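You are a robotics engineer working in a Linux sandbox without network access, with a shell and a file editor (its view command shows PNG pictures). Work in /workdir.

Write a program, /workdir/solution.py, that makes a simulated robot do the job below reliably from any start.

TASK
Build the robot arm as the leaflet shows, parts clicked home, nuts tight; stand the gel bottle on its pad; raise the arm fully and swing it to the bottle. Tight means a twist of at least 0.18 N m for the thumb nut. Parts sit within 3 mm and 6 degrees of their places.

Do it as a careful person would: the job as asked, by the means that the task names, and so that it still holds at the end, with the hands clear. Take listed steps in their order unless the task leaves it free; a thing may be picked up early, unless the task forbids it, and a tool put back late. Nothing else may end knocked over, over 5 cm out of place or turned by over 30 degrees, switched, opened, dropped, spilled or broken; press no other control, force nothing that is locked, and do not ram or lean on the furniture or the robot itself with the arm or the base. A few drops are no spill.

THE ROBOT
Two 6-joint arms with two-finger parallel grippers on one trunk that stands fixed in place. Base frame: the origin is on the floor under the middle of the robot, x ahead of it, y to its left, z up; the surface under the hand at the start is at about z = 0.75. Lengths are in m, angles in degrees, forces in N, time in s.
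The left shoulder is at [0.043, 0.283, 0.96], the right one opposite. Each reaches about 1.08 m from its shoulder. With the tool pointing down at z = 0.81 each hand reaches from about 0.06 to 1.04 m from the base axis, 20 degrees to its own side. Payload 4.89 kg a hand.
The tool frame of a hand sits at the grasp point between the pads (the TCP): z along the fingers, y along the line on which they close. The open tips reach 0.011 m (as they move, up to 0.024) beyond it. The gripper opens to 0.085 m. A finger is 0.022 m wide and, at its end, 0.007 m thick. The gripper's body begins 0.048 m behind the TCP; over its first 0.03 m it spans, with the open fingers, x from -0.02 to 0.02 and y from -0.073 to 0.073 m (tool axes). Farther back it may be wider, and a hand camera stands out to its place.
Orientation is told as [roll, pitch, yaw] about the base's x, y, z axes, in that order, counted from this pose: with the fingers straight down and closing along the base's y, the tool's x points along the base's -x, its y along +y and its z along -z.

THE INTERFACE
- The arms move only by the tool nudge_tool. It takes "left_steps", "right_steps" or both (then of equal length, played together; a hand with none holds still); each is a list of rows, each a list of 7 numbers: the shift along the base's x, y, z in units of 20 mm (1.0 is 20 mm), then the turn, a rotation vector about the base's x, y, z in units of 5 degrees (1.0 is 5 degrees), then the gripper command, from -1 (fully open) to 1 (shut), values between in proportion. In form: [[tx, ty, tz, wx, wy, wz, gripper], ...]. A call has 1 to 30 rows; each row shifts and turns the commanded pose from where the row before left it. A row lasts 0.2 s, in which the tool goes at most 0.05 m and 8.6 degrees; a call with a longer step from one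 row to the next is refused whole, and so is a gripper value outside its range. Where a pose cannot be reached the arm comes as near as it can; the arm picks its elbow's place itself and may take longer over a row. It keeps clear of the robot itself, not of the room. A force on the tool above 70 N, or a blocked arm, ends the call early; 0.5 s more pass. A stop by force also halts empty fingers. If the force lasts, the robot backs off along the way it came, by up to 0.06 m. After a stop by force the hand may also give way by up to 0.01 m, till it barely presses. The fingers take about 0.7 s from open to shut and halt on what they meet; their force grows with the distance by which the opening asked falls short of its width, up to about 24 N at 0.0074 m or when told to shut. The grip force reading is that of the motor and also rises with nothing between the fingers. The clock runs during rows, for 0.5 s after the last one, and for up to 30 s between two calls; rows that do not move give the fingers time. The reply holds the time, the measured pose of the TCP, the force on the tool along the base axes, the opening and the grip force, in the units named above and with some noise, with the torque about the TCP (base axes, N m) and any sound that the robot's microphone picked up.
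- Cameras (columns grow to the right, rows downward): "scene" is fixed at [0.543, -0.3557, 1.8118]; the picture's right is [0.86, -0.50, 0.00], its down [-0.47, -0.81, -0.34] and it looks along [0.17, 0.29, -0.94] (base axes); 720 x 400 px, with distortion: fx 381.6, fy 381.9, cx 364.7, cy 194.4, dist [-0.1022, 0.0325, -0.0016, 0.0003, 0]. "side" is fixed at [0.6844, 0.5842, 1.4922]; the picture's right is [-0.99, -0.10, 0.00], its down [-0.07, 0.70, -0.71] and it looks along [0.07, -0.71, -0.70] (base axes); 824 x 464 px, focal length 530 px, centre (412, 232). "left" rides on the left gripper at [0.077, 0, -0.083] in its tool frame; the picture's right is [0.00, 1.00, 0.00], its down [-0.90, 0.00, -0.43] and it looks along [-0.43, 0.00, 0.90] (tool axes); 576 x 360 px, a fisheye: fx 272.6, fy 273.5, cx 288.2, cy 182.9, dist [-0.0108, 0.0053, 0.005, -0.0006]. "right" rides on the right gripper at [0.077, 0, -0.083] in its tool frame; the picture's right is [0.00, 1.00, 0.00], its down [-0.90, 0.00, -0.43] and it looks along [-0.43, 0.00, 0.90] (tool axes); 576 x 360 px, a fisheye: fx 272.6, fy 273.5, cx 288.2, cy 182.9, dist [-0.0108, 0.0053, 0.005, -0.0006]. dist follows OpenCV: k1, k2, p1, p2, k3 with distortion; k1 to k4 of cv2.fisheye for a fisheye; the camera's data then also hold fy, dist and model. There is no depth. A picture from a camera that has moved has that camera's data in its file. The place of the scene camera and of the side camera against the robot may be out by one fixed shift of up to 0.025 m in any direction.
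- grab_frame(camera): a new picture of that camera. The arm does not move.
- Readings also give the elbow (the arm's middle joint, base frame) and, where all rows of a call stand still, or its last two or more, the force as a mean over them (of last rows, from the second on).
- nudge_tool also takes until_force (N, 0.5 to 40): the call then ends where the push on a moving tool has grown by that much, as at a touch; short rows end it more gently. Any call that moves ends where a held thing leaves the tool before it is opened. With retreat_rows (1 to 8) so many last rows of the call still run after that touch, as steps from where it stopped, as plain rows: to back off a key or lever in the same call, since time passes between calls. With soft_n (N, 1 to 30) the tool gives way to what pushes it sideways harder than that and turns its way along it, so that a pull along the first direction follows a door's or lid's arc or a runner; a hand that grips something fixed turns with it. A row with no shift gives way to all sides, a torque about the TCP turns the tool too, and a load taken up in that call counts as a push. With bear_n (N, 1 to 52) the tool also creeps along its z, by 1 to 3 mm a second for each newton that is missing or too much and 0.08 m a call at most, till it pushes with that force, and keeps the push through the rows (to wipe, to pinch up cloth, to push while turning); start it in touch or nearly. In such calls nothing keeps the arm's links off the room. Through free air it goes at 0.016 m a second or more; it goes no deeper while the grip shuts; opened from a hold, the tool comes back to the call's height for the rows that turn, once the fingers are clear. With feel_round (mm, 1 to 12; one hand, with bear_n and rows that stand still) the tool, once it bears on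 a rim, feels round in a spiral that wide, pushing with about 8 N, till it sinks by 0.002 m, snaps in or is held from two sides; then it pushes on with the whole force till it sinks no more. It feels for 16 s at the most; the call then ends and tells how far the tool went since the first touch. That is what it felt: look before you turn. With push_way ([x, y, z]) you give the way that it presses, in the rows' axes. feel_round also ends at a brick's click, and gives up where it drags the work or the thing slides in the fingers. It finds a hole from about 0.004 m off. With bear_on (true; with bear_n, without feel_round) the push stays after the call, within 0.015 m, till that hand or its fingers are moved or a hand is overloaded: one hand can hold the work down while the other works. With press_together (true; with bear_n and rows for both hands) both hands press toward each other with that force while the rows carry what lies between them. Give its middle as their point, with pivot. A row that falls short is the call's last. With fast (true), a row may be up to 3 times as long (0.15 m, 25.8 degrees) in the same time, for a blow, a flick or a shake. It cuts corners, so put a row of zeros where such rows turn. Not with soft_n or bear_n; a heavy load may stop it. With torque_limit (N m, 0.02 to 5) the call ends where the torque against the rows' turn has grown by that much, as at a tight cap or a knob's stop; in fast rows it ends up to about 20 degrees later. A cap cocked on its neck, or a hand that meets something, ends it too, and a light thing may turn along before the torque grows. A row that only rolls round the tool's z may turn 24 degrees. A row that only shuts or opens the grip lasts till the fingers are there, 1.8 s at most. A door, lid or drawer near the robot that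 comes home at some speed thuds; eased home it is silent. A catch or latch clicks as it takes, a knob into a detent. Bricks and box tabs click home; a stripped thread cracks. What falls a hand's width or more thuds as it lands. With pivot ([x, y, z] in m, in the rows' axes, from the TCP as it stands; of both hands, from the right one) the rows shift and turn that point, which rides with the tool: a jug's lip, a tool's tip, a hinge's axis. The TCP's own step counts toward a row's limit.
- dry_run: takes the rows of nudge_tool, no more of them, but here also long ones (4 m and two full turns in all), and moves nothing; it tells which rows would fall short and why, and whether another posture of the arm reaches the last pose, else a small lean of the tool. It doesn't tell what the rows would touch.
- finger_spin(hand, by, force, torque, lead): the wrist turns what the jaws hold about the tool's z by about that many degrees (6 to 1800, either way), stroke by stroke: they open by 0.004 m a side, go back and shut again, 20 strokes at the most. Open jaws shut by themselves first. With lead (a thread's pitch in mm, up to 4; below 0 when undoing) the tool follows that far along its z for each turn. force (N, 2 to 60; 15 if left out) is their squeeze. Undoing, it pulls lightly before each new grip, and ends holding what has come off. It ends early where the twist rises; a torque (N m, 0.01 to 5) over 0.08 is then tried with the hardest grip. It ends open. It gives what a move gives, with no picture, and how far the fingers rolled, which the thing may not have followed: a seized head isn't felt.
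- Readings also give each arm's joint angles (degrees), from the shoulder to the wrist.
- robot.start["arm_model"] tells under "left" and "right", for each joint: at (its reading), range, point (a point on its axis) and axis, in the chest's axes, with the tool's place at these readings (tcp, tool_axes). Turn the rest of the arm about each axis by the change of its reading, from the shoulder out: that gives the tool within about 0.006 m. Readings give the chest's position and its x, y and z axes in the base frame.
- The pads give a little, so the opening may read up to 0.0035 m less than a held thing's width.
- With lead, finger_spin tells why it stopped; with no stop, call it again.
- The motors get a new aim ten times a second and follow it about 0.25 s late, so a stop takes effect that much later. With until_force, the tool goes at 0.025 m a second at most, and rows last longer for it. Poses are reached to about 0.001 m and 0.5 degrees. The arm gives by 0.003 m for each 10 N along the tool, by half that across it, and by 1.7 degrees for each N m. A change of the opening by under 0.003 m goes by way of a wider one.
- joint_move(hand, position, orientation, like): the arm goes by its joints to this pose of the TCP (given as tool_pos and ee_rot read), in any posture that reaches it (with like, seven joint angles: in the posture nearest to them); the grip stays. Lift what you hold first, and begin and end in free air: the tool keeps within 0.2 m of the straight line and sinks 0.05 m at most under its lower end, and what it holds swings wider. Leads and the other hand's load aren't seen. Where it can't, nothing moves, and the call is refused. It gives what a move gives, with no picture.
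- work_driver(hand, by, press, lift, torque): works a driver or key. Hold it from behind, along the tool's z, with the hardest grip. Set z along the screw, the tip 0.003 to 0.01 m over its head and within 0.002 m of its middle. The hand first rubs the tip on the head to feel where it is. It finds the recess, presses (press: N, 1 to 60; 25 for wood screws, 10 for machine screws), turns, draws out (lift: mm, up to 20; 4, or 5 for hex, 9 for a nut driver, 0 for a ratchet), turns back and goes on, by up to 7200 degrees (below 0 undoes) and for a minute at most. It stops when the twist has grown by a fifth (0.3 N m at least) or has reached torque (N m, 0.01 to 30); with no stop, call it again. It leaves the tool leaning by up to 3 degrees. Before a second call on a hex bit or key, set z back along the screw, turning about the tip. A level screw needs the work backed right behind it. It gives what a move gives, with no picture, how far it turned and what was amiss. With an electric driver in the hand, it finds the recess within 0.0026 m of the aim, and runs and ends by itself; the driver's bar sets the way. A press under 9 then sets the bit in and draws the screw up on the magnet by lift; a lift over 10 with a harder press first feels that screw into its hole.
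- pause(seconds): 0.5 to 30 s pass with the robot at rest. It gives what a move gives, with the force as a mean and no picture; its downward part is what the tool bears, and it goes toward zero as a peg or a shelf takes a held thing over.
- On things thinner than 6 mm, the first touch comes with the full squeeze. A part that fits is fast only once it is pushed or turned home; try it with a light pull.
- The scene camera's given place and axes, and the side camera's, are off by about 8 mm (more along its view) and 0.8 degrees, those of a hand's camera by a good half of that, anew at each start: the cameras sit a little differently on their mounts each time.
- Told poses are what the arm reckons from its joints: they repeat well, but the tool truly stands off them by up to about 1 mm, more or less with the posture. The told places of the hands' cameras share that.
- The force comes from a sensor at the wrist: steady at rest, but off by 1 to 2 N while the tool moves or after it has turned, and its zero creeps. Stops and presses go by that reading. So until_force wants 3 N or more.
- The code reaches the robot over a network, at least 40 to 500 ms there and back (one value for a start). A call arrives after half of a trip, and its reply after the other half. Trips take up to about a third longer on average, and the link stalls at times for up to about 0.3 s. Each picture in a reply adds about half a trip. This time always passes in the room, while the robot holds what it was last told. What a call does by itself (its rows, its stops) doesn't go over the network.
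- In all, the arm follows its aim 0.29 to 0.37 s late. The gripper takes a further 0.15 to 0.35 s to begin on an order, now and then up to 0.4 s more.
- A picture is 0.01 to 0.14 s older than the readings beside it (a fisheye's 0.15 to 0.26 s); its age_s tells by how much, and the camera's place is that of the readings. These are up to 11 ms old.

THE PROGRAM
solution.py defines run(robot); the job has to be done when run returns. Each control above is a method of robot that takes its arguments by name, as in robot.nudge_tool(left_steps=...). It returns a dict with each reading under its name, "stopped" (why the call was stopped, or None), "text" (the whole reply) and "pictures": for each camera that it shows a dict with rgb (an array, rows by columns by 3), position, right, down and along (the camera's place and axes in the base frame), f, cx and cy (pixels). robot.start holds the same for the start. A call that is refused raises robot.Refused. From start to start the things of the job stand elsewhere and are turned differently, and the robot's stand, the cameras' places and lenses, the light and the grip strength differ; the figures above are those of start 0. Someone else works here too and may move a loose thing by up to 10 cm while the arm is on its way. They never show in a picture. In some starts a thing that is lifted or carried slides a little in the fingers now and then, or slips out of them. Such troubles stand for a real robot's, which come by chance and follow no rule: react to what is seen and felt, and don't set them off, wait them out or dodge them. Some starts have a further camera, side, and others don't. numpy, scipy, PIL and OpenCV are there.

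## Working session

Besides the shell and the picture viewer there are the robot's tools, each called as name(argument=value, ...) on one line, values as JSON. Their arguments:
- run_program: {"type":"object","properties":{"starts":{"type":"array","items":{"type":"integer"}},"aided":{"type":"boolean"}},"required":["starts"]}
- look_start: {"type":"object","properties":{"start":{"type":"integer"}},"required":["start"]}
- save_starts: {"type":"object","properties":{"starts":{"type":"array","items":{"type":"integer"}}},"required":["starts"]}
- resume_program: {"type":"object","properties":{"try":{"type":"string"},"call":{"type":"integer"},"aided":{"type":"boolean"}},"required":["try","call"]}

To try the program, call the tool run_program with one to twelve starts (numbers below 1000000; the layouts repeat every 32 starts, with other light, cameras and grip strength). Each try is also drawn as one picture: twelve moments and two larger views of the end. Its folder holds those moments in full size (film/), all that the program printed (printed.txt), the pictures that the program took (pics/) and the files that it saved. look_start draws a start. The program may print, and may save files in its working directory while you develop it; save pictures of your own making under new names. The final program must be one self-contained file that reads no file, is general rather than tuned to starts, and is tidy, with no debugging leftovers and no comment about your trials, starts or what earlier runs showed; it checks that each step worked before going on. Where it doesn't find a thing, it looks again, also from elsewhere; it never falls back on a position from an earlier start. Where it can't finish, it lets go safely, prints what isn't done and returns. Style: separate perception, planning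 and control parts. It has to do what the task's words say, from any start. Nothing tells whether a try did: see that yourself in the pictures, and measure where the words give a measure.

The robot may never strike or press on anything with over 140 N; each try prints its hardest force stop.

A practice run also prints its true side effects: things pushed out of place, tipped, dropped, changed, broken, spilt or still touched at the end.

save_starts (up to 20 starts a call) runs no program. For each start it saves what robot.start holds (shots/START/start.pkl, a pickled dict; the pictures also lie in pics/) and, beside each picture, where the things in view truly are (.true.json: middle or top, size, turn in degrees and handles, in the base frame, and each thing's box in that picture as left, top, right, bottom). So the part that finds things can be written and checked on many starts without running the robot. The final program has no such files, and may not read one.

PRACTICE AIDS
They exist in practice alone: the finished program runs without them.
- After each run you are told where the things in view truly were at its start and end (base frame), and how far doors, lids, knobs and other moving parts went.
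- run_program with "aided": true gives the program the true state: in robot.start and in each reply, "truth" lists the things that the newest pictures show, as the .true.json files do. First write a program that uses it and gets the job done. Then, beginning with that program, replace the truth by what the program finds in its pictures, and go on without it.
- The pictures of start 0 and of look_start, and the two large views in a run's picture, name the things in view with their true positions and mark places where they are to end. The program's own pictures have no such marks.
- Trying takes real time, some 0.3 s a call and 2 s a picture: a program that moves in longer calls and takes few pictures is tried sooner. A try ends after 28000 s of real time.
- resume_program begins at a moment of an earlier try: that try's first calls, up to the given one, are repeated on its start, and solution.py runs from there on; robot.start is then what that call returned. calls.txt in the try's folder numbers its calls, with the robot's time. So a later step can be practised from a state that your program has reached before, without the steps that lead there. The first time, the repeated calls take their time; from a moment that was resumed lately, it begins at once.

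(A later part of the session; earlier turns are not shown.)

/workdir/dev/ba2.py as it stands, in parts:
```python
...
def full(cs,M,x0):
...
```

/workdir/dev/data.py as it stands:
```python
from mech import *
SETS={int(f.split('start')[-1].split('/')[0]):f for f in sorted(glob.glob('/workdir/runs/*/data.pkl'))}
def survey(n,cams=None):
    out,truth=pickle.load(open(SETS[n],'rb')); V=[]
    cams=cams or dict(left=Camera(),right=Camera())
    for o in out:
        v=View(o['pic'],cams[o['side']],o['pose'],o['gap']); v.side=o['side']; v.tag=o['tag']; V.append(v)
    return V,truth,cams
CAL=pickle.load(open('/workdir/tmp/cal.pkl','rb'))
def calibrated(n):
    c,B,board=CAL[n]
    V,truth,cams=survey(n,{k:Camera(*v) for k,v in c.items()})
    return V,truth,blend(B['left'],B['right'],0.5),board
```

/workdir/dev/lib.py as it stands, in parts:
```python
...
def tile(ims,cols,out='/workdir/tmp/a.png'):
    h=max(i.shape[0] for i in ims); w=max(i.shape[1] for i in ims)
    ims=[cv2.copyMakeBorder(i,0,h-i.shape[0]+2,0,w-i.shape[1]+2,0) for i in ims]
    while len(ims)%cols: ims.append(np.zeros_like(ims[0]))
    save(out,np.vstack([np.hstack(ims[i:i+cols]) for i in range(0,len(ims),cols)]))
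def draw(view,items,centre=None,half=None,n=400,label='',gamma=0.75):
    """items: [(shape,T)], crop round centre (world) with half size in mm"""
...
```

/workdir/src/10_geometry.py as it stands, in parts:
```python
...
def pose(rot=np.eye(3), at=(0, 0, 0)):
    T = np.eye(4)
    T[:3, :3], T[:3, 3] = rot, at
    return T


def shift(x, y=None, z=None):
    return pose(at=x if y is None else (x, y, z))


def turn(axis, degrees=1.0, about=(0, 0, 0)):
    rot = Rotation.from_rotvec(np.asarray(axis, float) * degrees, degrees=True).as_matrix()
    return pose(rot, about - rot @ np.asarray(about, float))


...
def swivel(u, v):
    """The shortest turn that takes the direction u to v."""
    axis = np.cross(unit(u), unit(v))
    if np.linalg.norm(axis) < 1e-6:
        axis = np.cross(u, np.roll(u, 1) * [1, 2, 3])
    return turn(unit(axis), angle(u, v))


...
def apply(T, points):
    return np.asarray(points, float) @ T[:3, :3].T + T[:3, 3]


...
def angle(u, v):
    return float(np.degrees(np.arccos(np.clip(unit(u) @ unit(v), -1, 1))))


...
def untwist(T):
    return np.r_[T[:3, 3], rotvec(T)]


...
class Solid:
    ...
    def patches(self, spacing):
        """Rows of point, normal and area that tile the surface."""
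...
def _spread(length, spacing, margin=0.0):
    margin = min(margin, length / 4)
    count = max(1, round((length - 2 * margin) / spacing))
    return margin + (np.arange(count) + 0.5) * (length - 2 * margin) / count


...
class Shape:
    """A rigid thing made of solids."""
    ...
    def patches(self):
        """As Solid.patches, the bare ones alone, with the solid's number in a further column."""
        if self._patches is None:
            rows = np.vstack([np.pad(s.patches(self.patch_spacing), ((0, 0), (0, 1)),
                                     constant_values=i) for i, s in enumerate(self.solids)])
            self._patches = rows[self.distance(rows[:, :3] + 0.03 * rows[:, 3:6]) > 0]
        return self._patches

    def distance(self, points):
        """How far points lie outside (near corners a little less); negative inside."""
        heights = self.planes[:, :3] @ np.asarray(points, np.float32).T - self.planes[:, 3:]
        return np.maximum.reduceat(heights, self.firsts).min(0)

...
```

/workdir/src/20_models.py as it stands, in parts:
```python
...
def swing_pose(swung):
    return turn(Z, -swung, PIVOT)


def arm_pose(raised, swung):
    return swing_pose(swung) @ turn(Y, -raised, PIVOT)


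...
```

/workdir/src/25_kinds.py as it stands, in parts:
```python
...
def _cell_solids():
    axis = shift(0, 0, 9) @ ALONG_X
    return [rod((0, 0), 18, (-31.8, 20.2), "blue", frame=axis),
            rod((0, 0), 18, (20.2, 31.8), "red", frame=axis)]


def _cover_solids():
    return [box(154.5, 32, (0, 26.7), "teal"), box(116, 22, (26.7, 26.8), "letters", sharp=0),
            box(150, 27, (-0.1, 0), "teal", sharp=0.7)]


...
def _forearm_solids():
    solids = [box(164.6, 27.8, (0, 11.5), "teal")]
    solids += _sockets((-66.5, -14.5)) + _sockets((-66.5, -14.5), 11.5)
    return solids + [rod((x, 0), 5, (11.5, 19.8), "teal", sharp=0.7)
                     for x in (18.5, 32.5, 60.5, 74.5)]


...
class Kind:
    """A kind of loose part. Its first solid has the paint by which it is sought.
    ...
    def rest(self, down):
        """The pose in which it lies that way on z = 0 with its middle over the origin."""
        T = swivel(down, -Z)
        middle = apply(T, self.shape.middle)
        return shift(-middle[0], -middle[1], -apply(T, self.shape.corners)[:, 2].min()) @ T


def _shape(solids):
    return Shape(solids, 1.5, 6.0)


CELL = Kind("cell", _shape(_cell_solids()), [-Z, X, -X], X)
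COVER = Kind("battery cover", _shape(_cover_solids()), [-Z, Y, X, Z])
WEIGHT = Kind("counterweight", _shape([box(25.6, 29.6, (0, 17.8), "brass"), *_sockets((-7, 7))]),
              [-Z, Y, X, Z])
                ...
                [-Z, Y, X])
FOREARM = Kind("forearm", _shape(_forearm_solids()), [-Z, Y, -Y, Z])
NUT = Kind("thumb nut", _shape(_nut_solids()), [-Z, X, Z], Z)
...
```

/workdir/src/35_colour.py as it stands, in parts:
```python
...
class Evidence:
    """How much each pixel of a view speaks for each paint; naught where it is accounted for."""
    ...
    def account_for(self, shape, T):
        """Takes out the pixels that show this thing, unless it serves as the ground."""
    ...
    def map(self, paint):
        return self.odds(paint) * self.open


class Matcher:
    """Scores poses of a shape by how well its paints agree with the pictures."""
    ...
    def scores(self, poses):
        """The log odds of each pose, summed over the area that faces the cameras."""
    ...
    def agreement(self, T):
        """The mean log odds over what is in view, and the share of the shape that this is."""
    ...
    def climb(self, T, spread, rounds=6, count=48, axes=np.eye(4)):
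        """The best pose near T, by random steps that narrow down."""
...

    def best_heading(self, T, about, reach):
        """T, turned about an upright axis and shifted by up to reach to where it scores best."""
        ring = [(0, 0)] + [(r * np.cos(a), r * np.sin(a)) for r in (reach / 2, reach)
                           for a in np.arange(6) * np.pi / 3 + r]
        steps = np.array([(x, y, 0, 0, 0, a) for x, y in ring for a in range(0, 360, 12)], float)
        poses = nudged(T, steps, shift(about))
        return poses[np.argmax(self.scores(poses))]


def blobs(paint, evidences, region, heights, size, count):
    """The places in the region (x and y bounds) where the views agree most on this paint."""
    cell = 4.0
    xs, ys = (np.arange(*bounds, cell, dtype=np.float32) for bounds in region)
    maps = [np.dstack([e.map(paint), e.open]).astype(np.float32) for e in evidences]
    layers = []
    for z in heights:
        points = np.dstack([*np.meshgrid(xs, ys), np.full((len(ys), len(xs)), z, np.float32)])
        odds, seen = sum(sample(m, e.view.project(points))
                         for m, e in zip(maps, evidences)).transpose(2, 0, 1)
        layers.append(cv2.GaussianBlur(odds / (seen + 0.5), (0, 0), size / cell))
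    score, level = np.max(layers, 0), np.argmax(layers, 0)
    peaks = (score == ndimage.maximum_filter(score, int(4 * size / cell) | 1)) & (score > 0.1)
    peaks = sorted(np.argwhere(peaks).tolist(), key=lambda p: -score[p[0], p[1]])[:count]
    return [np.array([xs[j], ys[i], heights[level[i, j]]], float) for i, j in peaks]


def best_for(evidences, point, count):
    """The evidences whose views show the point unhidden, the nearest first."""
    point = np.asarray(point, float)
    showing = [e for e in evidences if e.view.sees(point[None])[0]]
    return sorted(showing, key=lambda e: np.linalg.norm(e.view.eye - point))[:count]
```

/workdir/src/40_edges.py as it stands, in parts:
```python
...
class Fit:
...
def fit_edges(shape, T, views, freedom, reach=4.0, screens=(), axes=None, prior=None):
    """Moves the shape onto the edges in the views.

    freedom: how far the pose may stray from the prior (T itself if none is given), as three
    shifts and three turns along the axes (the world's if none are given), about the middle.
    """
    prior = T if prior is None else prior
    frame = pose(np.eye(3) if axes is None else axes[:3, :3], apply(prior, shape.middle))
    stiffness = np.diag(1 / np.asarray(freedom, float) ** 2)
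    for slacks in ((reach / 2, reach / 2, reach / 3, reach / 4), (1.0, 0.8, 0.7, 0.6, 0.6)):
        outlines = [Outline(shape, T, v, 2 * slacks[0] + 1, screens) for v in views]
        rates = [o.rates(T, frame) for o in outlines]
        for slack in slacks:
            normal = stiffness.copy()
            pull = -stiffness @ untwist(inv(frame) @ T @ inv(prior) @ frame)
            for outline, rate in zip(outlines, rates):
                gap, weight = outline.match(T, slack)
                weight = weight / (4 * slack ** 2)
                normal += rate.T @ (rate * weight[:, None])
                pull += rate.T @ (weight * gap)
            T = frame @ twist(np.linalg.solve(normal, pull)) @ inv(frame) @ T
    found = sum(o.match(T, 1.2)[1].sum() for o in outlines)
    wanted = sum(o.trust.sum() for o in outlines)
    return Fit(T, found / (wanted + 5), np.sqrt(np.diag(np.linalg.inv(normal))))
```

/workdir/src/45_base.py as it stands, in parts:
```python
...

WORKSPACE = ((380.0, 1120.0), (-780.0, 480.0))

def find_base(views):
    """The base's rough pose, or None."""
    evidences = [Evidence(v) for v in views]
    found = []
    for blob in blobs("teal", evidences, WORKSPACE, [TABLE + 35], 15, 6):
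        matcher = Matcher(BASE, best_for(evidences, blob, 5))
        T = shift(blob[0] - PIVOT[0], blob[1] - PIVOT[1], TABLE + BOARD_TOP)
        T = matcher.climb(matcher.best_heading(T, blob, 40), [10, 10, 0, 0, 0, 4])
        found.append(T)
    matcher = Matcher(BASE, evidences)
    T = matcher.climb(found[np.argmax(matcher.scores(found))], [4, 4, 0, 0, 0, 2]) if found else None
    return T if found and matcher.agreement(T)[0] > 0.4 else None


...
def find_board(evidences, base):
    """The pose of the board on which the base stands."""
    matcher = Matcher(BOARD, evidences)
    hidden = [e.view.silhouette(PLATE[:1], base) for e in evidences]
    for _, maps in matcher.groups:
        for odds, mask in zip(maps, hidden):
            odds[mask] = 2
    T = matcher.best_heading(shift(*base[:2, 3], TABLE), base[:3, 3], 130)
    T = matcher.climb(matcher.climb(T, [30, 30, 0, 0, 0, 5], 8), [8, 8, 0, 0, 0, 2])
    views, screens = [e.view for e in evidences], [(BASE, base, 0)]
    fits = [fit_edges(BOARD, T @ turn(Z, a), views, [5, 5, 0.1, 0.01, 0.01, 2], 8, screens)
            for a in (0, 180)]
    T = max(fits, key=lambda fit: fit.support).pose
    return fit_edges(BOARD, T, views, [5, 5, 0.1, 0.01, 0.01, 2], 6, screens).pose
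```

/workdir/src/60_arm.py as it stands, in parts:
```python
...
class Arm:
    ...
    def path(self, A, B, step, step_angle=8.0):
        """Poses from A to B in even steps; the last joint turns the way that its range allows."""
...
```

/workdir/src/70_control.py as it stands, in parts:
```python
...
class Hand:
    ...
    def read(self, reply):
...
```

```bash
cd /workdir; export OMP_NUM_THREADS=1; cat > src/47_world.py <<'E'


# --------------------------------------------------------------------------------------
# Perception: where everything lies
# --------------------------------------------------------------------------------------

@dataclass(eq=False)
class Part:
    kind: Kind
    pose: np.ndarray
    merit: float = 0.0
    seat: np.ndarray = None

    @property
    def middle(self):
        return apply(self.pose, self.kind.shape.middle)


FOOTING = Shape(PLATE, 3.0, 12.0)
SWIVEL = Shape(TURNTABLE, 2.0, 12.0)
LEVER = Shape(UPPER_ARM, 2.0, 12.0)


class World:
    """What is believed of the room. Parts with a seat ride on the base."""

    def __init__(self, base, board):
        self.base, self.board = base, board
        self.raised = self.swung = 0.0
        self.parts = []

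    def things(self, but=()):
        """Shapes with their poses."""
        frame = [(FOOTING, self.base), (SWIVEL, self.base @ swing_pose(self.swung)),
                 (LEVER, self.base @ arm_pose(self.raised, self.swung))]
        return frame + [(p.kind.shape, p.pose) for p in self.parts if p not in but]

    def screens(self, but=()):
        return [(shape, T, 0.0) for shape, T in self.things(but)]

    def level(self, points):
        """The height of the table, the board or the base plate under these points."""
        points = np.atleast_2d(points)
        heights = np.full(len(points), TABLE)
        for solid, T in ((BOARD.solids[0], self.board), (PLATE[0], self.base)):
            over = np.all(np.abs(apply(inv(T), points)[:, :2]) < solid.outline.max(0), 1)
            heights[over] = T[2, 3] + solid.high
        return heights


def lying(kind, down, place, world):
    return shift(place[0], place[1], world.level(place)[0]) @ kind.rest(down)


def guess(kind, matcher, place, world):
    """Rough poses of such a part near the place, one for each way that it can lie."""
    poses = []
    for down in kind.downs:
        T = lying(kind, down, place, world)
        T = matcher.best_heading(T, place, kind.shape.radius * 0.4)
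        poses.append(matcher.climb(T, [4, 4, 2, 4, 4, 6], 5, 36))
    return poses


def merit(matcher, fit):
    return fit.support + 0.2 * matcher.agreement(fit.pose)[0]


def find_parts(kinds, evidences, world, region=WORKSPACE):
    """Candidates for parts of these kinds, the best first."""
    found = []
    screens = world.screens()
    for kind in set(kinds):
        paint = kind.shape.solids[0].paint
        for place in blobs(paint, evidences, region, TABLE + np.array([10, 22, 34]), 6, 6):
            near = best_for(evidences, place, 4)
            if not near:
                continue
            matcher = Matcher(kind.shape, near)
            poses = guess(kind, matcher, place, world)
            T = poses[np.argmax(matcher.scores(poses))]
            if matcher.agreement(T)[0] < 0.2:
                continue
            fit = fit_edges(kind.shape, T, [e.view for e in near], [3, 3, 3, 8, 8, 8], 4, screens)
            found.append(Part(kind, fit.pose, merit(matcher, fit)))
            found[-1].info = (fit.support, *matcher.agreement(fit.pose), matcher.scores([fit.pose])[0] / len(near))
    return sorted(found, key=lambda p: -p.merit)
E
cat >> dev/data.py <<'E'
KN={'blue cell':CELL,'battery cover':COVER,'brass counterweight':WEIGHT,'orange shoulder motor':SHOULDER,'cream wrist motor':WRIST,'orange gripper block':BLOCK,'jaw':JAW,'teal forearm':FOREARM,'thumb nut':NUT,'hand gel bottle':BOTTLE}
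def nearest_truth(tr,kind,mid):
    c=[(np.linalg.norm((np.array(t['centre'])*1000-mid)[:2]),t) for t in tr if KN.get(t['name']) is kind]
    return min(c,key=lambda x:x[0]) if c else (999,None)
E
cat > tmp/t.py <<'E'
import sys; sys.path.insert(0,'/workdir/dev')
from data import *
for n in map(int,sys.argv[1:]):
    V,tr,base,board=calibrated(n); W=World(base,board); t=time.time()
    ev=[Evidence(v,W.things()) for v in V]
    F=find_parts(list(KN.values()),ev,W)
    print(n,round(time.time()-t,1))
    for k in KN.values():
        print(f'  {k.name[:9]:9s}',' | '.join(('*' if nearest_truth(tr,k,p.middle)[0]<12 else ' ')+'%.2f %.2f %.2f %d'%p.info for p in F if p.kind is k))
E
python tmp/t.py 4 & python tmp/t.py 27 > tmp/l.txt; wait; cat tmp/l.txt
```

```text
4 7.7
  cell      *0.77 2.16 0.90 2240 | *0.63 2.07 0.92 2169 |  0.58 1.11 1.00 1269
  battery c  0.60 1.21 0.97 5154 | *0.53 1.45 0.98 8443 | *0.47 1.41 0.97 8129 |  0.38 1.14 0.99 7007 |  0.30 0.87 0.80 3234 | *0.25 1.11 1.00 5087
  counterwe *0.58 1.48 0.82 1077 |  0.37 1.33 0.96 1082 |  0.37 1.32 0.94 1072 |  0.23 1.42 0.93 1151 |  0.25 1.31 0.92 1119 |  0.25 0.64 1.00 492
  shoulder  *0.58 1.28 0.86 2828 |  0.22 0.70 0.80 1215 |  0.23 0.45 0.94 1006
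  wrist mot  0.24 1.42 0.99 1440 |  0.22 1.17 0.68 824 |  0.12 1.68 0.89 1535 |  0.16 1.31 0.98 1313 |  0.25 0.70 0.83 563 |  0.26 0.51 1.00 508
  gripper b *0.56 2.17 0.75 2872 | *0.49 1.97 0.99 3569 |  0.13 1.05 0.93 1779
  jaw       *0.61 2.02 1.00 2049 | *0.60 1.87 0.87 1661 |  0.18 1.51 0.89 1214 |  0.19 1.08 0.93 1079 |  0.18 1.06 0.90 1086 |  0.15 1.12 0.79 1005
  forearm   *0.79 1.43 0.97 5713 |  0.35 1.32 0.97 5768 |  0.32 1.38 0.97 5814 |  0.29 1.47 1.00 5892 |  0.26 1.15 1.00 4612 |  0.26 1.08 0.77 3260
  thumb nut  0.20 1.96 1.00 1060 |  0.18 1.71 1.00 923 |  0.11 2.00 1.00 1091 |  0.09 1.97 1.00 1063 |  0.12 1.78 1.00 549 |  0.08 1.98 1.00 939
  gel bottl 
27 7.6
  cell      *0.69 2.42 1.00 2726 | *0.68 1.83 1.00 2013
  battery c *0.68 1.04 0.90 5062 | *0.68 1.02 0.90 4991 | *0.68 0.98 0.85 4561 |  0.58 0.80 0.95 3944 |  0.28 0.37 0.83 1680
  counterwe *0.50 1.94 1.00 1903 |  0.29 1.60 1.00 1228 |  0.27 1.60 1.00 1553 |  0.24 1.27 1.00 1040 |  0.19 1.30 0.80 976 |  0.25 0.56 1.00 420
  shoulder  *0.51 1.00 1.00 1619 |  0.15 0.67 0.86 1504 |  0.14 0.67 1.00 1727
  wrist mot *0.45 1.13 0.94 1065 |  0.27 1.19 1.00 1240 |  0.15 1.19 1.00 1239 |  0.24 0.25 1.00 243 |  0.16 0.54 0.71 380 |  0.17 0.43 0.97 396
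  gripper b *0.62 1.93 1.00 3590 | *0.59 1.97 0.84 3034 |  0.21 0.82 1.00 902
  jaw       *0.55 1.91 0.96 1795 | *0.47 1.56 1.00 1465 |  0.28 0.89 0.95 964 |  0.23 0.79 1.00 860 |  0.17 0.80 0.89 659
  forearm    0.34 1.06 0.87 4283 |  0.31 1.10 0.92 4640 |  0.33 0.90 0.95 3621 |  0.28 1.07 0.91 4526 |  0.32 0.50 0.84 1502 |  0.35 0.08 0.96 296
  thumb nut *0.66 1.85 1.00 978 | *0.59 1.61 1.00 848 |  0.22 2.27 0.94 1120 |  0.21 1.75 1.00 868 |  0.14 2.11 1.00 1093 |  0.31 1.16 1.00 485
  gel bottl 
```

```bash
cd /workdir; export OMP_NUM_THREADS=1; python - <<'E'
p='src/35_colour.py'; s=open(p).read()
s=s.replace('''        layers.append(cv2.GaussianBlur(odds / (seen + 0.5), (0, 0), size / cell))''','''        spot, around = (cv2.GaussianBlur(odds / (seen + 0.5), (0, 0), width / cell)
                        for width in (size, 3 * size))
        layers.append(np.where(spot > -0.3, spot - 0.7 * around, 0))''')
s=s.replace("int(4 * size / cell) | 1","int(6 * size / cell) | 1")
open(p,'w').write(s)
p='src/45_base.py'; s=open(p).read()
s=s.replace("WORKSPACE = ((380.0, 1120.0), (-780.0, 480.0))","WORKSPACE = ((380.0, 1100.0), (-760.0, 480.0))")
open(p,'w').write(s)
p='src/47_world.py'; s=open(p).read()
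a=s.index('def find_parts')
s=s[:a]+'''def candidates(kind, evidences, world, region, count):
    """Parts of this kind as they may lie in the region."""
    spot = kind.shape.solids[0]
    heights = TABLE + spot.corners[:, 2].mean() + np.array([2, 12, 22])
    for place in blobs(spot.paint, evidences, region, heights, 6, count):
        near = best_for(evidences, place, 4)
        if not near:
            continue
        matcher = Matcher(kind.shape, near)
        poses = guess(kind, matcher, place, world)
        scores = matcher.scores(poses)
        fits = [fit_edges(kind.shape, T, [e.view for e in near], [3, 3, 3, 8, 8, 8], 4,
                          world.screens())
                for T in (poses[i] for i in {0, np.argmax(scores)})
                if matcher.agreement(T)[0] > 0.3]
        if fits:
            fit = max(fits, key=lambda f: merit(matcher, f))
            yield Part(kind, fit.pose, merit(matcher, fit))


def overlap(a, b):
    """Whether two parts claim the same room."""
    inside = b.kind.shape.distance(apply(inv(b.pose) @ a.pose, a.kind.shape.patches[:, :3])) < 2
    return inside.mean() > 0.25


def find_parts(kinds, views, world, region=WORKSPACE):
    """Adds to the world what it can find of these kinds; returns the kinds still missing."""
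    missing = list(kinds)
    evidences = [Evidence(v, world.things()) for v in views]
    for count, least in ((3, 0.72), (8, 0.66), (16, 0.6)):
        found = [part for kind in dict.fromkeys(missing)
                 for part in candidates(kind, evidences, world, region, count)]
        world.log = getattr(world, 'log', []) + found
        for part in sorted(found, key=lambda p: -p.merit * p.kind.shape.radius ** 0.1):
            if (part.merit > least and part.kind in missing
                    and not any(overlap(part, p) or overlap(p, part) for p in world.parts)):
                missing.remove(part.kind)
                world.parts.append(part)
                for evidence in evidences:
                    evidence.account_for(part.kind.shape, part.pose)
    return missing
'''
s=s.replace("    return fit.support + 0.2 * matcher.agreement(fit.pose)[0]","    return fit.support + 0.2 * min(matcher.agreement(fit.pose)[0], 1.2)")
open(p,'w').write(s)
E
cat > tmp/parts.py <<'E'
import sys; sys.path.insert(0,'/workdir/dev')
from data import *
ALL=[CELL,CELL,COVER,WEIGHT,SHOULDER,FOREARM,NUT,NUT,BLOCK,WRIST,JAW,JAW,BOTTLE]
for n in map(int,sys.argv[1:]):
    V,tr,base,board=calibrated(n); W=World(base,board); t=time.time()
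    miss=find_parts(ALL,V,W)
    s=''
    for p in sorted(W.parts,key=lambda p:ALL.index(p.kind)):
        d,q=nearest_truth(tr,p.kind,p.middle); tilt=angle(p.pose[:3,2],Z)
        s+=f' {p.kind.name.split()[-1][:4]} {p.merit:.2f}'+(f'[d{d:.0f}]' if d>3 else '')+(f'[t{tilt:.0f}/{q["tilt"]}]' if abs(tilt-q['tilt'])>6 and p.kind is not CELL else '')
    false=max([(p.merit,p.kind.name) for p in W.log if min(nearest_truth(tr,k,p.middle)[0] for k in ALL)>25]+[(0,'')])
    print(n,f'{time.time()-t:.0f}s',s,'MISS',[(k.name,round(max([p.merit for p in W.log if p.kind is k and nearest_truth(tr,k,p.middle)[0]<10 and p not in W.parts]+[0]),2)) for k in miss],'false %.2f %s'%false,flush=True)
    pickle.dump([(ALL.index(p.kind),p.pose) for p in W.parts],open(f'tmp/parts{n}.pkl','wb'))
E
python tmp/parts.py 0 2 4 5 6 7 8 > tmp/l1.txt & python tmp/parts.py 10 13 14 19 21 27 28 > tmp/l.txt; wait; cat tmp/l1.txt tmp/l.txt
```

```text
0 10s  cell 1.02 cell 0.93 cove 0.73 coun 0.83 moto 0.73 fore 0.83[d19] nut 0.96 nut 0.87 bloc 0.94 moto 0.85 jaw 0.87 bott 0.73 MISS [('jaw', 0)] false 0.62 forearm
2 10s  cell 1.05 cell 1.01 cove 0.77 coun 0.91 moto 0.84 fore 0.85[t177/3] nut 0.87 nut 0.76[t6/48] bloc 0.94 moto 0.75 jaw 0.99 jaw 1.01 bott 0.79 MISS [] false 0.57 jaw
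4 18s  cell 1.01 cell 0.87 cove 0.71 coun 0.66 moto 0.82 fore 1.03[t172/8] nut 0.93 nut 0.92 bloc 0.80[t11/20] moto 0.75 jaw 0.93 jaw 0.95 bott 0.67 MISS [] false 0.62 counterweight
5 12s  cell 0.82[d12] cell 0.78[d12] cove 0.70 coun 0.95 moto 0.77 fore 0.89 nut 0.83 nut 0.66[t5/52] bloc 0.84 moto 0.85 jaw 0.88 bott 0.74 MISS [('jaw', 0)] false 0.53 counterweight
6 15s  cell 0.95 cell 0.91 cove 0.79 coun 0.83 moto 0.85 fore 0.89 nut 0.96 nut 0.93 bloc 0.90 moto 0.75 jaw 0.85 bott 0.78 MISS [('jaw', 0)] false 0.62 forearm
7 15s  cell 0.96 cell 0.90 cove 0.69 coun 0.84 moto 0.80 fore 0.78[d8][t179/0] nut 0.94 nut 0.90 bloc 0.78 moto 0.82 jaw 0.92 bott 0.73 MISS [('jaw', 0)] false 0.57 counterweight
8 9s  cell 0.94 cell 0.89 cove 0.66 coun 0.91 moto 0.85 fore 0.85[t179/0] nut 0.91 nut 0.81 bloc 0.93 moto 0.84 jaw 0.95 jaw 0.89 bott 0.68 MISS [] false 0.50 counterweight
10 17s  cell 1.01 cell 0.96 coun 0.79 moto 0.77 nut 0.94 nut 0.90 bloc 0.93 moto 0.89 bott 0.74 MISS [('battery cover', 0), ('forearm', 0), ('jaw', 0), ('jaw', 0)] false 0.53 forearm
13 19s  cell 0.87 cell 0.80[d12] cove 0.68 coun 0.80 moto 0.69 nut 0.75 nut 0.75[t2/24] bloc 0.86 moto 0.75 jaw 0.88 bott 0.76 MISS [('forearm', 0), ('jaw', 0)] false 0.59 forearm
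14 13s  cell 1.04 cell 0.99 cove 0.85 coun 0.94 moto 0.86 fore 0.72[t180/0] nut 1.00 nut 0.83 bloc 0.95 moto 0.85 jaw 0.92 jaw 0.81 bott 0.70 MISS [] false 0.44 forearm
19 13s  cell 0.91 cell 0.89 cove 0.70 coun 0.77 moto 0.82 fore 0.68[t170/21] nut 0.88 nut 0.83 bloc 0.88 moto 0.81 jaw 0.90 bott 0.77 MISS [('jaw', 0)] false 0.48 counterweight
21 15s  cell 0.98 cell 0.93 coun 0.80 moto 0.79 fore 0.73 nut 0.92 nut 0.72[t4/50] bloc 0.86 moto 0.80 jaw 0.89 bott 0.70 MISS [('battery cover', 0), ('jaw', 0)] false 0.55 forearm
27 10s  cell 0.96 cell 0.92 cove 0.72[d20] coun 0.74 moto 0.71 fore 0.73 nut 0.90 nut 0.83 bloc 0.86 moto 0.67 jaw 0.87 jaw 0.78 bott 0.71 MISS [] false 0.55 thumb nut
28 7s  cell 0.95 cell 0.92 cove 0.82 coun 0.81 moto 0.74 fore 0.81[d27][t179/0] nut 0.93 nut 0.90 bloc 0.91 moto 0.77 jaw 0.87 jaw 0.86 bott 0.82 MISS [] false 0.81 forearm
```

```bash
cd /workdir; export OMP_NUM_THREADS=1; cat > tmp/t.py <<'E'
import sys; sys.path.insert(0,'/workdir/dev')
from data import *
ims=[]
for n in (0,5,6,7,10,21):
    V,tr,base,board=calibrated(n); W=World(base,board)
    ev=[Evidence(v,W.things()) for v in V]
    for k in (JAW,COVER,FOREARM):
      spot=k.shape.solids[0]; B=blobs(spot.paint,ev,WORKSPACE,TABLE + spot.corners[:, 2].mean() + np.array([2, 12, 22]),6,30)
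      for t in tr:
        if KN.get(t['name']) is k:
            c=np.array(t['centre'])*1000; d=[np.linalg.norm((b-c)[:2]) for b in B]
            print(n,k.name,c,[(i,round(x)) for i,x in enumerate(d) if x<k.shape.radius+5],len(best_for(ev,c,9)))
E
python tmp/t.py
```

```text
0 jaw [ 723. -156.  766.] [(1, 25)] 9
0 jaw [ 655. -154.  756.] [(0, 22)] 9
0 battery cover [921.  77. 773.] [(1, 71), (3, 65), (4, 15)] 9
0 forearm [ 727. -520.  760.] [(0, 71), (2, 26), (3, 12), (4, 73)] 8
5 jaw [501. -14. 756.] [(1, 6)] 6
5 jaw [ 510. -155.  763.] [(0, 21)] 8
5 battery cover [787.  95. 773.] [(1, 70), (2, 75), (5, 16)] 9
5 forearm [ 545. -287.  774.] [(0, 76), (4, 66), (5, 27)] 7
6 jaw [594. -73. 766.] [(0, 18)] 9
6 jaw [ 553. -165.  756.] [(2, 23)] 9
6 battery cover [837.  45. 773.] [(1, 72), (2, 77), (5, 17)] 9
6 forearm [ 617. -308.  777.] [(0, 72), (2, 72), (4, 24)] 9
7 jaw [ 551. -121.  756.] [(2, 22)] 9
7 jaw [576.  11. 766.] [(1, 23)] 9
7 battery cover [874. 141. 773.] [(2, 70), (6, 63), (8, 13), (9, 19)] 9
7 forearm [ 618. -269.  777.] [(0, 71), (2, 73), (3, 27)] 9
10 jaw [678. -61. 766.] [(0, 21)] 9
10 jaw [ 716. -124.  766.] [(1, 20)] 9
10 battery cover [982. 120. 772.] [(1, 67)] 9
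10 forearm [ 716. -275.  777.] [(0, 69), (2, 75)] 9
21 jaw [701. -58. 766.] [(1, 23)] 9
21 jaw [ 660. -179.  756.] [(2, 21)] 9
21 battery cover [967. 127. 773.] [(2, 71), (3, 71)] 9
21 forearm [ 717. -208.  777.] [(0, 72), (2, 76), (4, 24)] 9
```

```bash
cd /workdir; export OMP_NUM_THREADS=1; python - <<'E'
import re
p='src/35_colour.py'; s=open(p).read()
a=s.index('    def best_heading'); b=s.index('def blobs')
s=s[:a]+'''    def best_heading(self, T, place, corners, spacing):
        """The best level shift and turn of T that brings a point amid the corners to the place."""
        low, high = apply(T, corners).min(0), apply(T, corners).max(0)
        xs, ys = (low[i] + _spread(high[i] - low[i], spacing) for i in (0, 1))
        anchored = np.array([shift(-x, -y, 0) @ T for x in xs for y in ys])
        step = min(15, 5 * spacing / self.shape.radius * 10)
        headings = np.array([shift(*place[:2], 0) @ turn(Z, a) for a in np.arange(0, 360, step)])
        poses = (headings[:, None] @ anchored).reshape(-1, 4, 4)
        return poses[np.argmax(self.scores(poses))]


'''+s[b:]
s=s.replace("step = min(15, 5 * spacing / self.shape.radius * 10)","step = min(15, 50 * spacing / self.shape.radius)")
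open(p,'w').write(s)
p='src/45_base.py'; s=open(p).read()
s=s.replace('''        T = shift(blob[0] - PIVOT[0], blob[1] - PIVOT[1], TABLE + BOARD_TOP)
        T = matcher.climb(matcher.best_heading(T, blob, 40), [10, 10, 0, 0, 0, 4])
        found.append(T)''','''        T = matcher.best_heading(shift(0, 0, TABLE + BOARD_TOP), blob, TURNTABLE[0].corners, 28)
        found.append(matcher.climb(T, [10, 10, 0, 0, 0, 4]))''')
s=s.replace("T = matcher.best_heading(shift(*base[:2, 3], TABLE), base[:3, 3], 130)","T = matcher.best_heading(shift(0, 0, TABLE), base[:3, 3], BOARD.corners * 0.6, 50)")
open(p,'w').write(s)
p='src/47_world.py'; s=open(p).read()
s=s.replace("T = matcher.best_heading(T, place, kind.shape.radius * 0.4)","T = matcher.best_heading(T, place, kind.shape.solids[0].corners, 15)")
open(p,'w').write(s)
p='src/25_kinds.py'; s=open(p).read()
s=s.replace('''def _shape(solids):
    return Shape(solids, 1.5, 6.0)''','''def _shape(solids, patch_spacing=6.0):
    return Shape(solids, 1.5, patch_spacing)''')
s=s.replace("_shape(_cover_solids())","_shape(_cover_solids(), 9)").replace("_shape(_forearm_solids())","_shape(_forearm_solids(), 8)")
s=s.replace('''CELL = Kind("cell", _shape(_cell_solids()), [-Z, X, -X], X)''','''CELL = Kind("cell", _shape(_cell_solids()), [-Z], X)''')
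s=s.replace("[-Z, Y, X, Z])\nWEIGHT","[-Z, Y, Z])\nWEIGHT")
open(p,'w').write(s)
E
python tmp/parts.py 0 2 4 5 6 7 8 > tmp/l1.txt & python tmp/parts.py 10 13 14 19 21 27 28 > tmp/l.txt; wait; cat tmp/l1.txt tmp/l.txt
```

```text
0 9s  cell 1.02 cell 0.92 cove 0.79[t12/0] coun 0.60[t6/0] moto 0.74 fore 1.04 nut 0.96 nut 0.87 bloc 0.94 moto 0.63 jaw 0.88 jaw 0.83 MISS [('gel bottle', np.float64(0.57))] false 0.53 thumb nut
2 6s  cell 1.05 cell 1.01 cove 0.73 coun 0.86 moto 0.84 fore 0.81 nut 0.87 nut 0.74[t5/48] bloc 0.94 moto 0.73[t16/23] jaw 0.99 jaw 1.01 bott 0.68 MISS [] false 0.55 jaw
4 7s  cell 1.00 cell 0.88 cove 0.75[t19/27] coun 0.82 moto 0.82 fore 0.99[t172/8] nut 0.92 nut 0.92 bloc 0.80[t12/20] jaw 0.96 jaw 0.93 bott 0.61 MISS [('wrist motor', np.float64(0.56))] false 0.60 counterweight
5 9s  cell 0.99 cell 0.93 cove 0.69 coun 0.78[t179/0] moto 0.77 fore 0.86[d3][t165/17] nut 0.83 nut 0.65[t3/52] bloc 0.84 moto 0.85 jaw 0.85 jaw 0.77[t8/20] MISS [('gel bottle', np.float64(0.56))] false 0.51 thumb nut
6 5s  cell 0.95 cell 0.92 cove 0.76 coun 0.80[t7/0] moto 0.83 fore 0.90 nut 0.96 nut 0.92 bloc 0.90 moto 0.76 jaw 0.95 jaw 0.85 bott 0.72 MISS [] false 0.60 counterweight
7 9s  cell 0.96 cell 0.90 cove 0.64 coun 0.85[t6/0] moto 0.81 fore 0.92[t179/0] nut 0.95 nut 0.89 bloc 0.78 moto 0.65 jaw 0.95 jaw 0.92 bott 0.60 MISS [] false 0.58 counterweight
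8 11s  cell 0.93 cell 0.89 cove 0.66 coun 0.67 fore 0.85[t179/0] nut 0.90 nut 0.81 bloc 0.93 moto 0.67[d3][t7/0] jaw 0.95 jaw 0.89 bott 0.68 MISS [('shoulder motor', 0)] false 0.49 counterweight
10 6s  cell 1.01 cell 0.96 cove 0.79 moto 0.77 fore 0.89[t180/0] nut 0.96 nut 0.90 bloc 0.93 moto 0.88 jaw 0.96 jaw 0.79 bott 0.73 MISS [('counterweight', np.float64(0.6))] false 0.49 thumb nut
13 8s  cell 0.93 cell 0.86 cove 0.66[t11/0] moto 0.68 fore 0.88[t176/5] nut 0.76[t3/24] nut 0.75 bloc 0.86 moto 0.67 jaw 0.88 jaw 0.86 bott 0.60[d3] MISS [('counterweight', np.float64(0.59))] false 0.48 counterweight
14 5s  cell 1.04 cell 0.99 cove 0.76 coun 0.64[t8/0] moto 0.87 fore 0.77[t179/0] nut 0.99 nut 0.84 bloc 0.95 moto 0.85 jaw 0.93 jaw 0.81 bott 0.66 MISS [] false 0.48 forearm
19 7s  cell 0.91 cell 0.89 cove 0.71 moto 0.82 fore 0.85[t160/21] nut 0.89 nut 0.83 bloc 0.88 moto 0.81 jaw 0.91 jaw 0.90 bott 0.76 MISS [('counterweight', np.float64(0.53))] false 0.54 counterweight
21 6s  cell 0.98 cell 0.93 cove 0.83 moto 0.79 fore 0.89[t179/0] nut 0.91 nut 0.72[t7/50] bloc 0.86 moto 0.82 jaw 0.93 jaw 0.89 bott 0.70 MISS [('counterweight', np.float64(0.52))] false 0.58 thumb nut
27 7s  cell 0.96 cell 0.92 cove 0.89 fore 0.80[d4][t164/16] nut 0.90 nut 0.83 bloc 0.86 moto 0.67 jaw 0.87 jaw 0.78 bott 0.78 MISS [('counterweight', np.float64(0.56)), ('shoulder motor', np.float64(0.49))] false 0.56 thumb nut
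28 6s  cell 0.95 cell 0.92 cove 0.82 coun 0.66[t8/0] moto 0.75 fore 1.03 nut 0.91 nut 0.90[t9/0] bloc 0.91 jaw 0.88 jaw 0.86 bott 0.80 MISS [('wrist motor', np.float64(0.56))] false 0.46 wrist motor
```

```bash
cd /workdir; export OMP_NUM_THREADS=1; python - <<'E'
p='src/40_edges.py'; s=open(p).read()
s=s.replace('''    pose: np.ndarray
    support: float
    spread: np.ndarray
''','''    """A fitted pose, with the amount of edge that it calls for and the amount that is there."""
    pose: np.ndarray
    wanted: float
    found: float

    @property
    def support(self):
        return self.found / (self.wanted + 5)
''')
s=s.replace("    return Fit(T, found / (wanted + 5), np.sqrt(np.diag(np.linalg.inv(normal))))","    return Fit(T, wanted, found)")
open(p,'w').write(s)
p='src/47_world.py'; s=open(p).read()
a=s.index('def lying'); b=s.index('def overlap')
s=s[:a]+'''@dataclass
class Sighting:
    pose: np.ndarray
    flat: bool
    weight: float
    merit: float


class Search:
    """The search for the pose of one loose part in a few pictures."""

    def __init__(self, kind, evidences, world, but=()):
        self.kind, self.world = kind, world
        self.matcher = Matcher(kind.shape, evidences)
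        self.views, self.screens = [e.view for e in evidences], world.screens(but)

    def guesses(self, place):
        """Rough poses near the place, one for each way that the part can lie."""
        poses = []
        for down in self.kind.downs:
            T = shift(0, 0, self.world.level(place)[0]) @ self.kind.rest(down)
            T = self.matcher.best_heading(T, place, self.kind.shape.solids[0].corners, 15)
            poses.append(self.matcher.climb(T, [5, 5, 1, 3, 3, 8], 6, 36))
        return poses

    def levelled(self, T):
        """The nearest pose in which the part lies flat on the ground."""
        down = max(self.kind.downs, key=lambda d: -T[2, :3] @ d)
        middle = apply(T, self.kind.shape.middle)
        T = shift(middle) @ swivel(T[:3, :3] @ down, -Z) @ shift(-middle) @ T
        return shift(0, 0, self.world.level(middle)[0]
                     - apply(T, self.kind.shape.corners)[:, 2].min()) @ T

    def fit(self, T, flat, reach=4.0):
        shape = self.kind.shape
        freedom = [3, 3, 0.4, 0.1, 0.1, 8] if flat else [3, 3, 3, 8, 8, 8]
        fit = fit_edges(shape, self.levelled(T) if flat else T, self.views, freedom, reach,
                        self.screens)
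        weight = fit.found - 0.25 * fit.wanted + 0.03 * self.matcher.scores([fit.pose])[0]
        likelihood = (1.06 if flat else 1) * self._plausibility(fit.pose)
        merit = fit.support + 0.2 * min(self.matcher.agreement(fit.pose)[0], 1.2)
        return Sighting(fit.pose, flat, weight + (likelihood - 1) * abs(weight), merit)

    def _plausibility(self, T):
        """Less than one for a pose that floats, is sunk into the ground or is upside down."""
        points = apply(T, self.kind.shape.patches[:, :3])
        gap = min(BOARD.distance(apply(inv(self.world.board), points)).min(),
                  (points[:, 2] - self.world.level(points)).min())
        return 1 - min(0.3, 0.04 * max(abs(gap - 0.5) - 2, 0)) - 0.05 * (T[2, 2] < -0.7)

    def improve(self, best, moves):
        """Tries these turns about the part's own axes and its upright; keeps what is better."""
        for axis, degrees in moves:
            middle = apply(best.pose, self.kind.shape.middle)
            T = turn(Z if axis is None else best.pose[:3, :3] @ axis, degrees, middle) @ best.pose
            T = self.matcher.climb(T, [3, 3, 1.5, 1, 1, 1], 3, 24)
            tried = self.fit(T, best.flat and (axis is None or degrees % 90 == 0))
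            best = max(best, tried, key=lambda s: s.weight)
        return max(best, self.fit(best.pose, not best.flat), key=lambda s: s.weight)

    def near(self, place):
        """The best sighting near the place, or None."""
        poses = [T for T in self.guesses(place) if self.matcher.agreement(T)[0] > 0.3]
        scores = self.matcher.scores(poses) if poses else []
        sightings = [self.fit(T, flat) for T, score in zip(poses, scores) for flat in (True, False)
                     if T is poses[0] or score > 0.85 * max(scores)]
        best = max(sightings, key=lambda s: s.weight, default=None)
        if best and best.merit > 0.42:
            best = self.improve(best, [(None, a) for a in (25, -25, 45, 90, 180)])
        return best


def candidates(kind, evidences, world, region, count):
    """Parts of this kind as they may lie in the region."""
    spot = kind.shape.solids[0]
    heights = TABLE + spot.corners[:, 2].mean() + np.array([2, 12, 22])
    for place in blobs(spot.paint, evidences, region, heights, 6, count):
        showing = best_for(evidences, place, 4)
        sighting = showing and Search(kind, showing, world).near(place)
        if sighting:
            yield Part(kind, sighting.pose, sighting.flat, sighting.merit)


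'''+s[b:]
s=s.replace('''    merit: float = 0.0
    seat''','''    flat: bool = False
    merit: float = 0.0
    seat''')
open(p,'w').write(s)
p='tmp/parts.py'; s=open(p).read()
s=s.replace("round(max([p.merit","float(round(max([p.merit").replace("+[0]),2))","+[0]),2)))")
open(p,'w').write(s)
E
python tmp/parts.py 0 2 4 5 6 7 8 > tmp/l1.txt & python tmp/parts.py 10 13 14 19 21 27 28 > tmp/l.txt; wait; cat tmp/l1.txt tmp/l.txt
```

```text
0 15s  cell 1.01 cell 0.92 cove 0.79[t12/0] moto 0.73 fore 1.03 nut 0.94 nut 0.86 bloc 0.91 moto 0.83 jaw 0.85 jaw 0.81 bott 0.62 MISS [('counterweight', 0.5)] false 0.52 thumb nut
2 11s  cell 1.04 cell 1.01 cove 0.72 coun 0.88 moto 0.84 fore 0.87[t177/3] nut 0.87 nut 0.77[t4/48] bloc 0.94 moto 0.75 jaw 0.99 jaw 1.01 bott 0.74 MISS [] false 0.57 jaw
4 10s  cell 1.00 cell 0.86 cove 0.75[t19/27] coun 0.80 moto 0.81 fore 0.99[t172/8] nut 0.92 nut 0.89 bloc 0.80[t12/20] moto 0.74 jaw 0.94 jaw 0.91 bott 0.67 MISS [] false 0.54 counterweight
5 23s  cell 0.99 cell 0.90 cove 0.69 coun 0.91 moto 0.77 fore 0.87[d3][t165/17] nut 0.82 bloc 0.79 moto 0.82 jaw 0.86 jaw 0.78[t92/20] bott 0.67 MISS [('thumb nut', 0.58)] false 0.51 counterweight
6 12s  cell 0.92 cell 0.90 cove 0.78 coun 0.83 moto 0.84 fore 0.90 nut 0.95 nut 0.89 bloc 0.87 moto 0.73 jaw 0.94 jaw 0.83 bott 0.77 MISS [] false 0.55 counterweight
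7 18s  cell 0.96 cell 0.90 cove 0.63 coun 0.84 moto 0.78 fore 0.91[t180/0] nut 0.94 nut 0.89 bloc 0.76 moto 0.80 jaw 0.93 jaw 0.91 bott 0.68 MISS [] false 0.45 thumb nut
8 17s  cell 0.93 cell 0.89 cove 0.74[t7/0] coun 0.91 fore 0.81[t180/0] nut 0.91 nut 0.81 bloc 0.92 moto 0.84 jaw 0.95 jaw 0.87 bott 0.68 MISS [('shoulder motor', 0.0)] false 0.45 counterweight
10 10s  cell 0.99 cell 0.94 cove 0.79 coun 0.79 moto 0.78 fore 0.91[t180/0] nut 0.94 nut 0.90 bloc 0.91 moto 0.87 jaw 0.95 jaw 0.78 bott 0.72 MISS [] false 0.49 thumb nut
13 18s  cell 0.93 cell 0.86 cove 0.66 moto 0.68 fore 0.90[t176/5] nut 0.75 nut 0.74[t0/24] bloc 0.86 moto 0.74 jaw 0.82 jaw 0.82 bott 0.74 MISS [('counterweight', 0.56)] false 0.53 counterweight
14 10s  cell 1.02 cell 0.97 cove 0.75 coun 0.78[t180/0] moto 0.86 fore 0.79 nut 0.95 nut 0.82 bloc 0.93 moto 0.85 jaw 0.92 jaw 0.80 bott 0.69 MISS [] false 0.56 forearm
19 12s  cell 0.90 cell 0.89 cove 0.70 coun 0.75 moto 0.79 fore 0.81[t161/21] nut 0.88 nut 0.82 bloc 0.87 moto 0.80 jaw 0.91[t90/0] jaw 0.87 bott 0.73 MISS [] false 0.49 counterweight
21 11s  cell 0.98 cell 0.88 cove 0.83 coun 0.78 moto 0.78 fore 0.87[t180/0] nut 0.91 nut 0.73[t6/50] bloc 0.86 moto 0.80 jaw 0.91 jaw 0.85 bott 0.70 MISS [] false 0.41 thumb nut
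27 19s  cell 0.92 cell 0.88 cove 0.93 coun 0.73 moto 0.69 fore 0.85 nut 0.89 nut 0.80 bloc 0.80 moto 0.68 jaw 0.84 jaw 0.76 bott 0.78 MISS [] false 0.55 thumb nut
28 20s  cell 0.93 cell 0.92 cove 0.81 coun 0.79 moto 0.74 fore 1.03 nut 0.93 nut 0.92 bloc 0.89 jaw 0.87 jaw 0.84 bott 0.81 MISS [('wrist motor', 0.57)] false 0.50 wrist motor
```

```bash
cd /workdir; export OMP_NUM_THREADS=1; cat > tmp/t.py <<'E'
import sys; sys.path.insert(0,'/workdir/dev')
from data import *
ims=[]
for n,k,i in ((0,WEIGHT,0),(13,WEIGHT,0),(28,WRIST,0),(8,SHOULDER,0),(5,NUT,1),(21,NUT,1),(10,FOREARM,0)):
    V,tr,base,board=calibrated(n); W=World(base,board)
    ev=[Evidence(v,W.things()) for v in V]
    t=max([t for t in tr if KN.get(t['name']) is k],key=lambda t:t['tilt']); c=np.array(t['centre'])*1000
    spot=k.shape.solids[0]; B=blobs(spot.paint,ev,WORKSPACE,TABLE + spot.corners[:, 2].mean() + np.array([2, 12, 22]),6,30)
    d=[np.linalg.norm((b-c)[:2]) for b in B]; j=int(np.argmin(d)); E=best_for(ev,B[j],4)
    s=Search(k,E,W).near(B[j]); print(n,k.name,t['tilt'],t['yaw'],j,B[j]-c,s and (round(s.merit,2),round(s.weight),untwist(shift(-c)@s.pose).round()))
    ims+=[draw(e.view,[(k.shape,s.pose)] if s and m else [],c,k.shape.radius*1.3+8,200,f'{n}') for e in E for m in (0,1)]
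tile(ims,8)
E
python tmp/t.py
```

```text
0 counterweight 0 -178.0 0 [ 1.   0.  11.9] (np.float64(0.5), 160, array([ -8.,   4.,   6., -62.,  80., -80.]))
13 counterweight 0 132.0 0 [-2.  -3.   1.9] (np.float64(0.56), 181, array([ -7.,   7.,   4.,  41.,  88., -36.]))
28 wrist motor 0 -178.0 2 [  0.    -1.   -19.25] (np.float64(0.57), 151, array([  0.,  -0., -19.,  -0.,  -0., 157.]))
8 shoulder motor 90 -105.0 2 [-1.  -2.  16.1] (np.float64(0.36), 207, array([-14.,   2.,  -2.,  40.,  80., -49.]))
5 thumb nut 52 -149.0 0 [-1.  -2.   0.3] (np.float64(0.58), 99, array([  2., -10.,  -0., -68.,  54.,  81.]))
21 thumb nut 50 157.0 0 [0.  1.  0.3] (np.float64(0.73), 150, array([ -2.,  -0.,  -7.,   5.,  -6., 101.]))
10 forearm 0 91.0 0 [  4.   -69.     0.75] (np.float64(0.91), 999, array([  1.,   0.,   3., 126., 128.,  -0.]))
```

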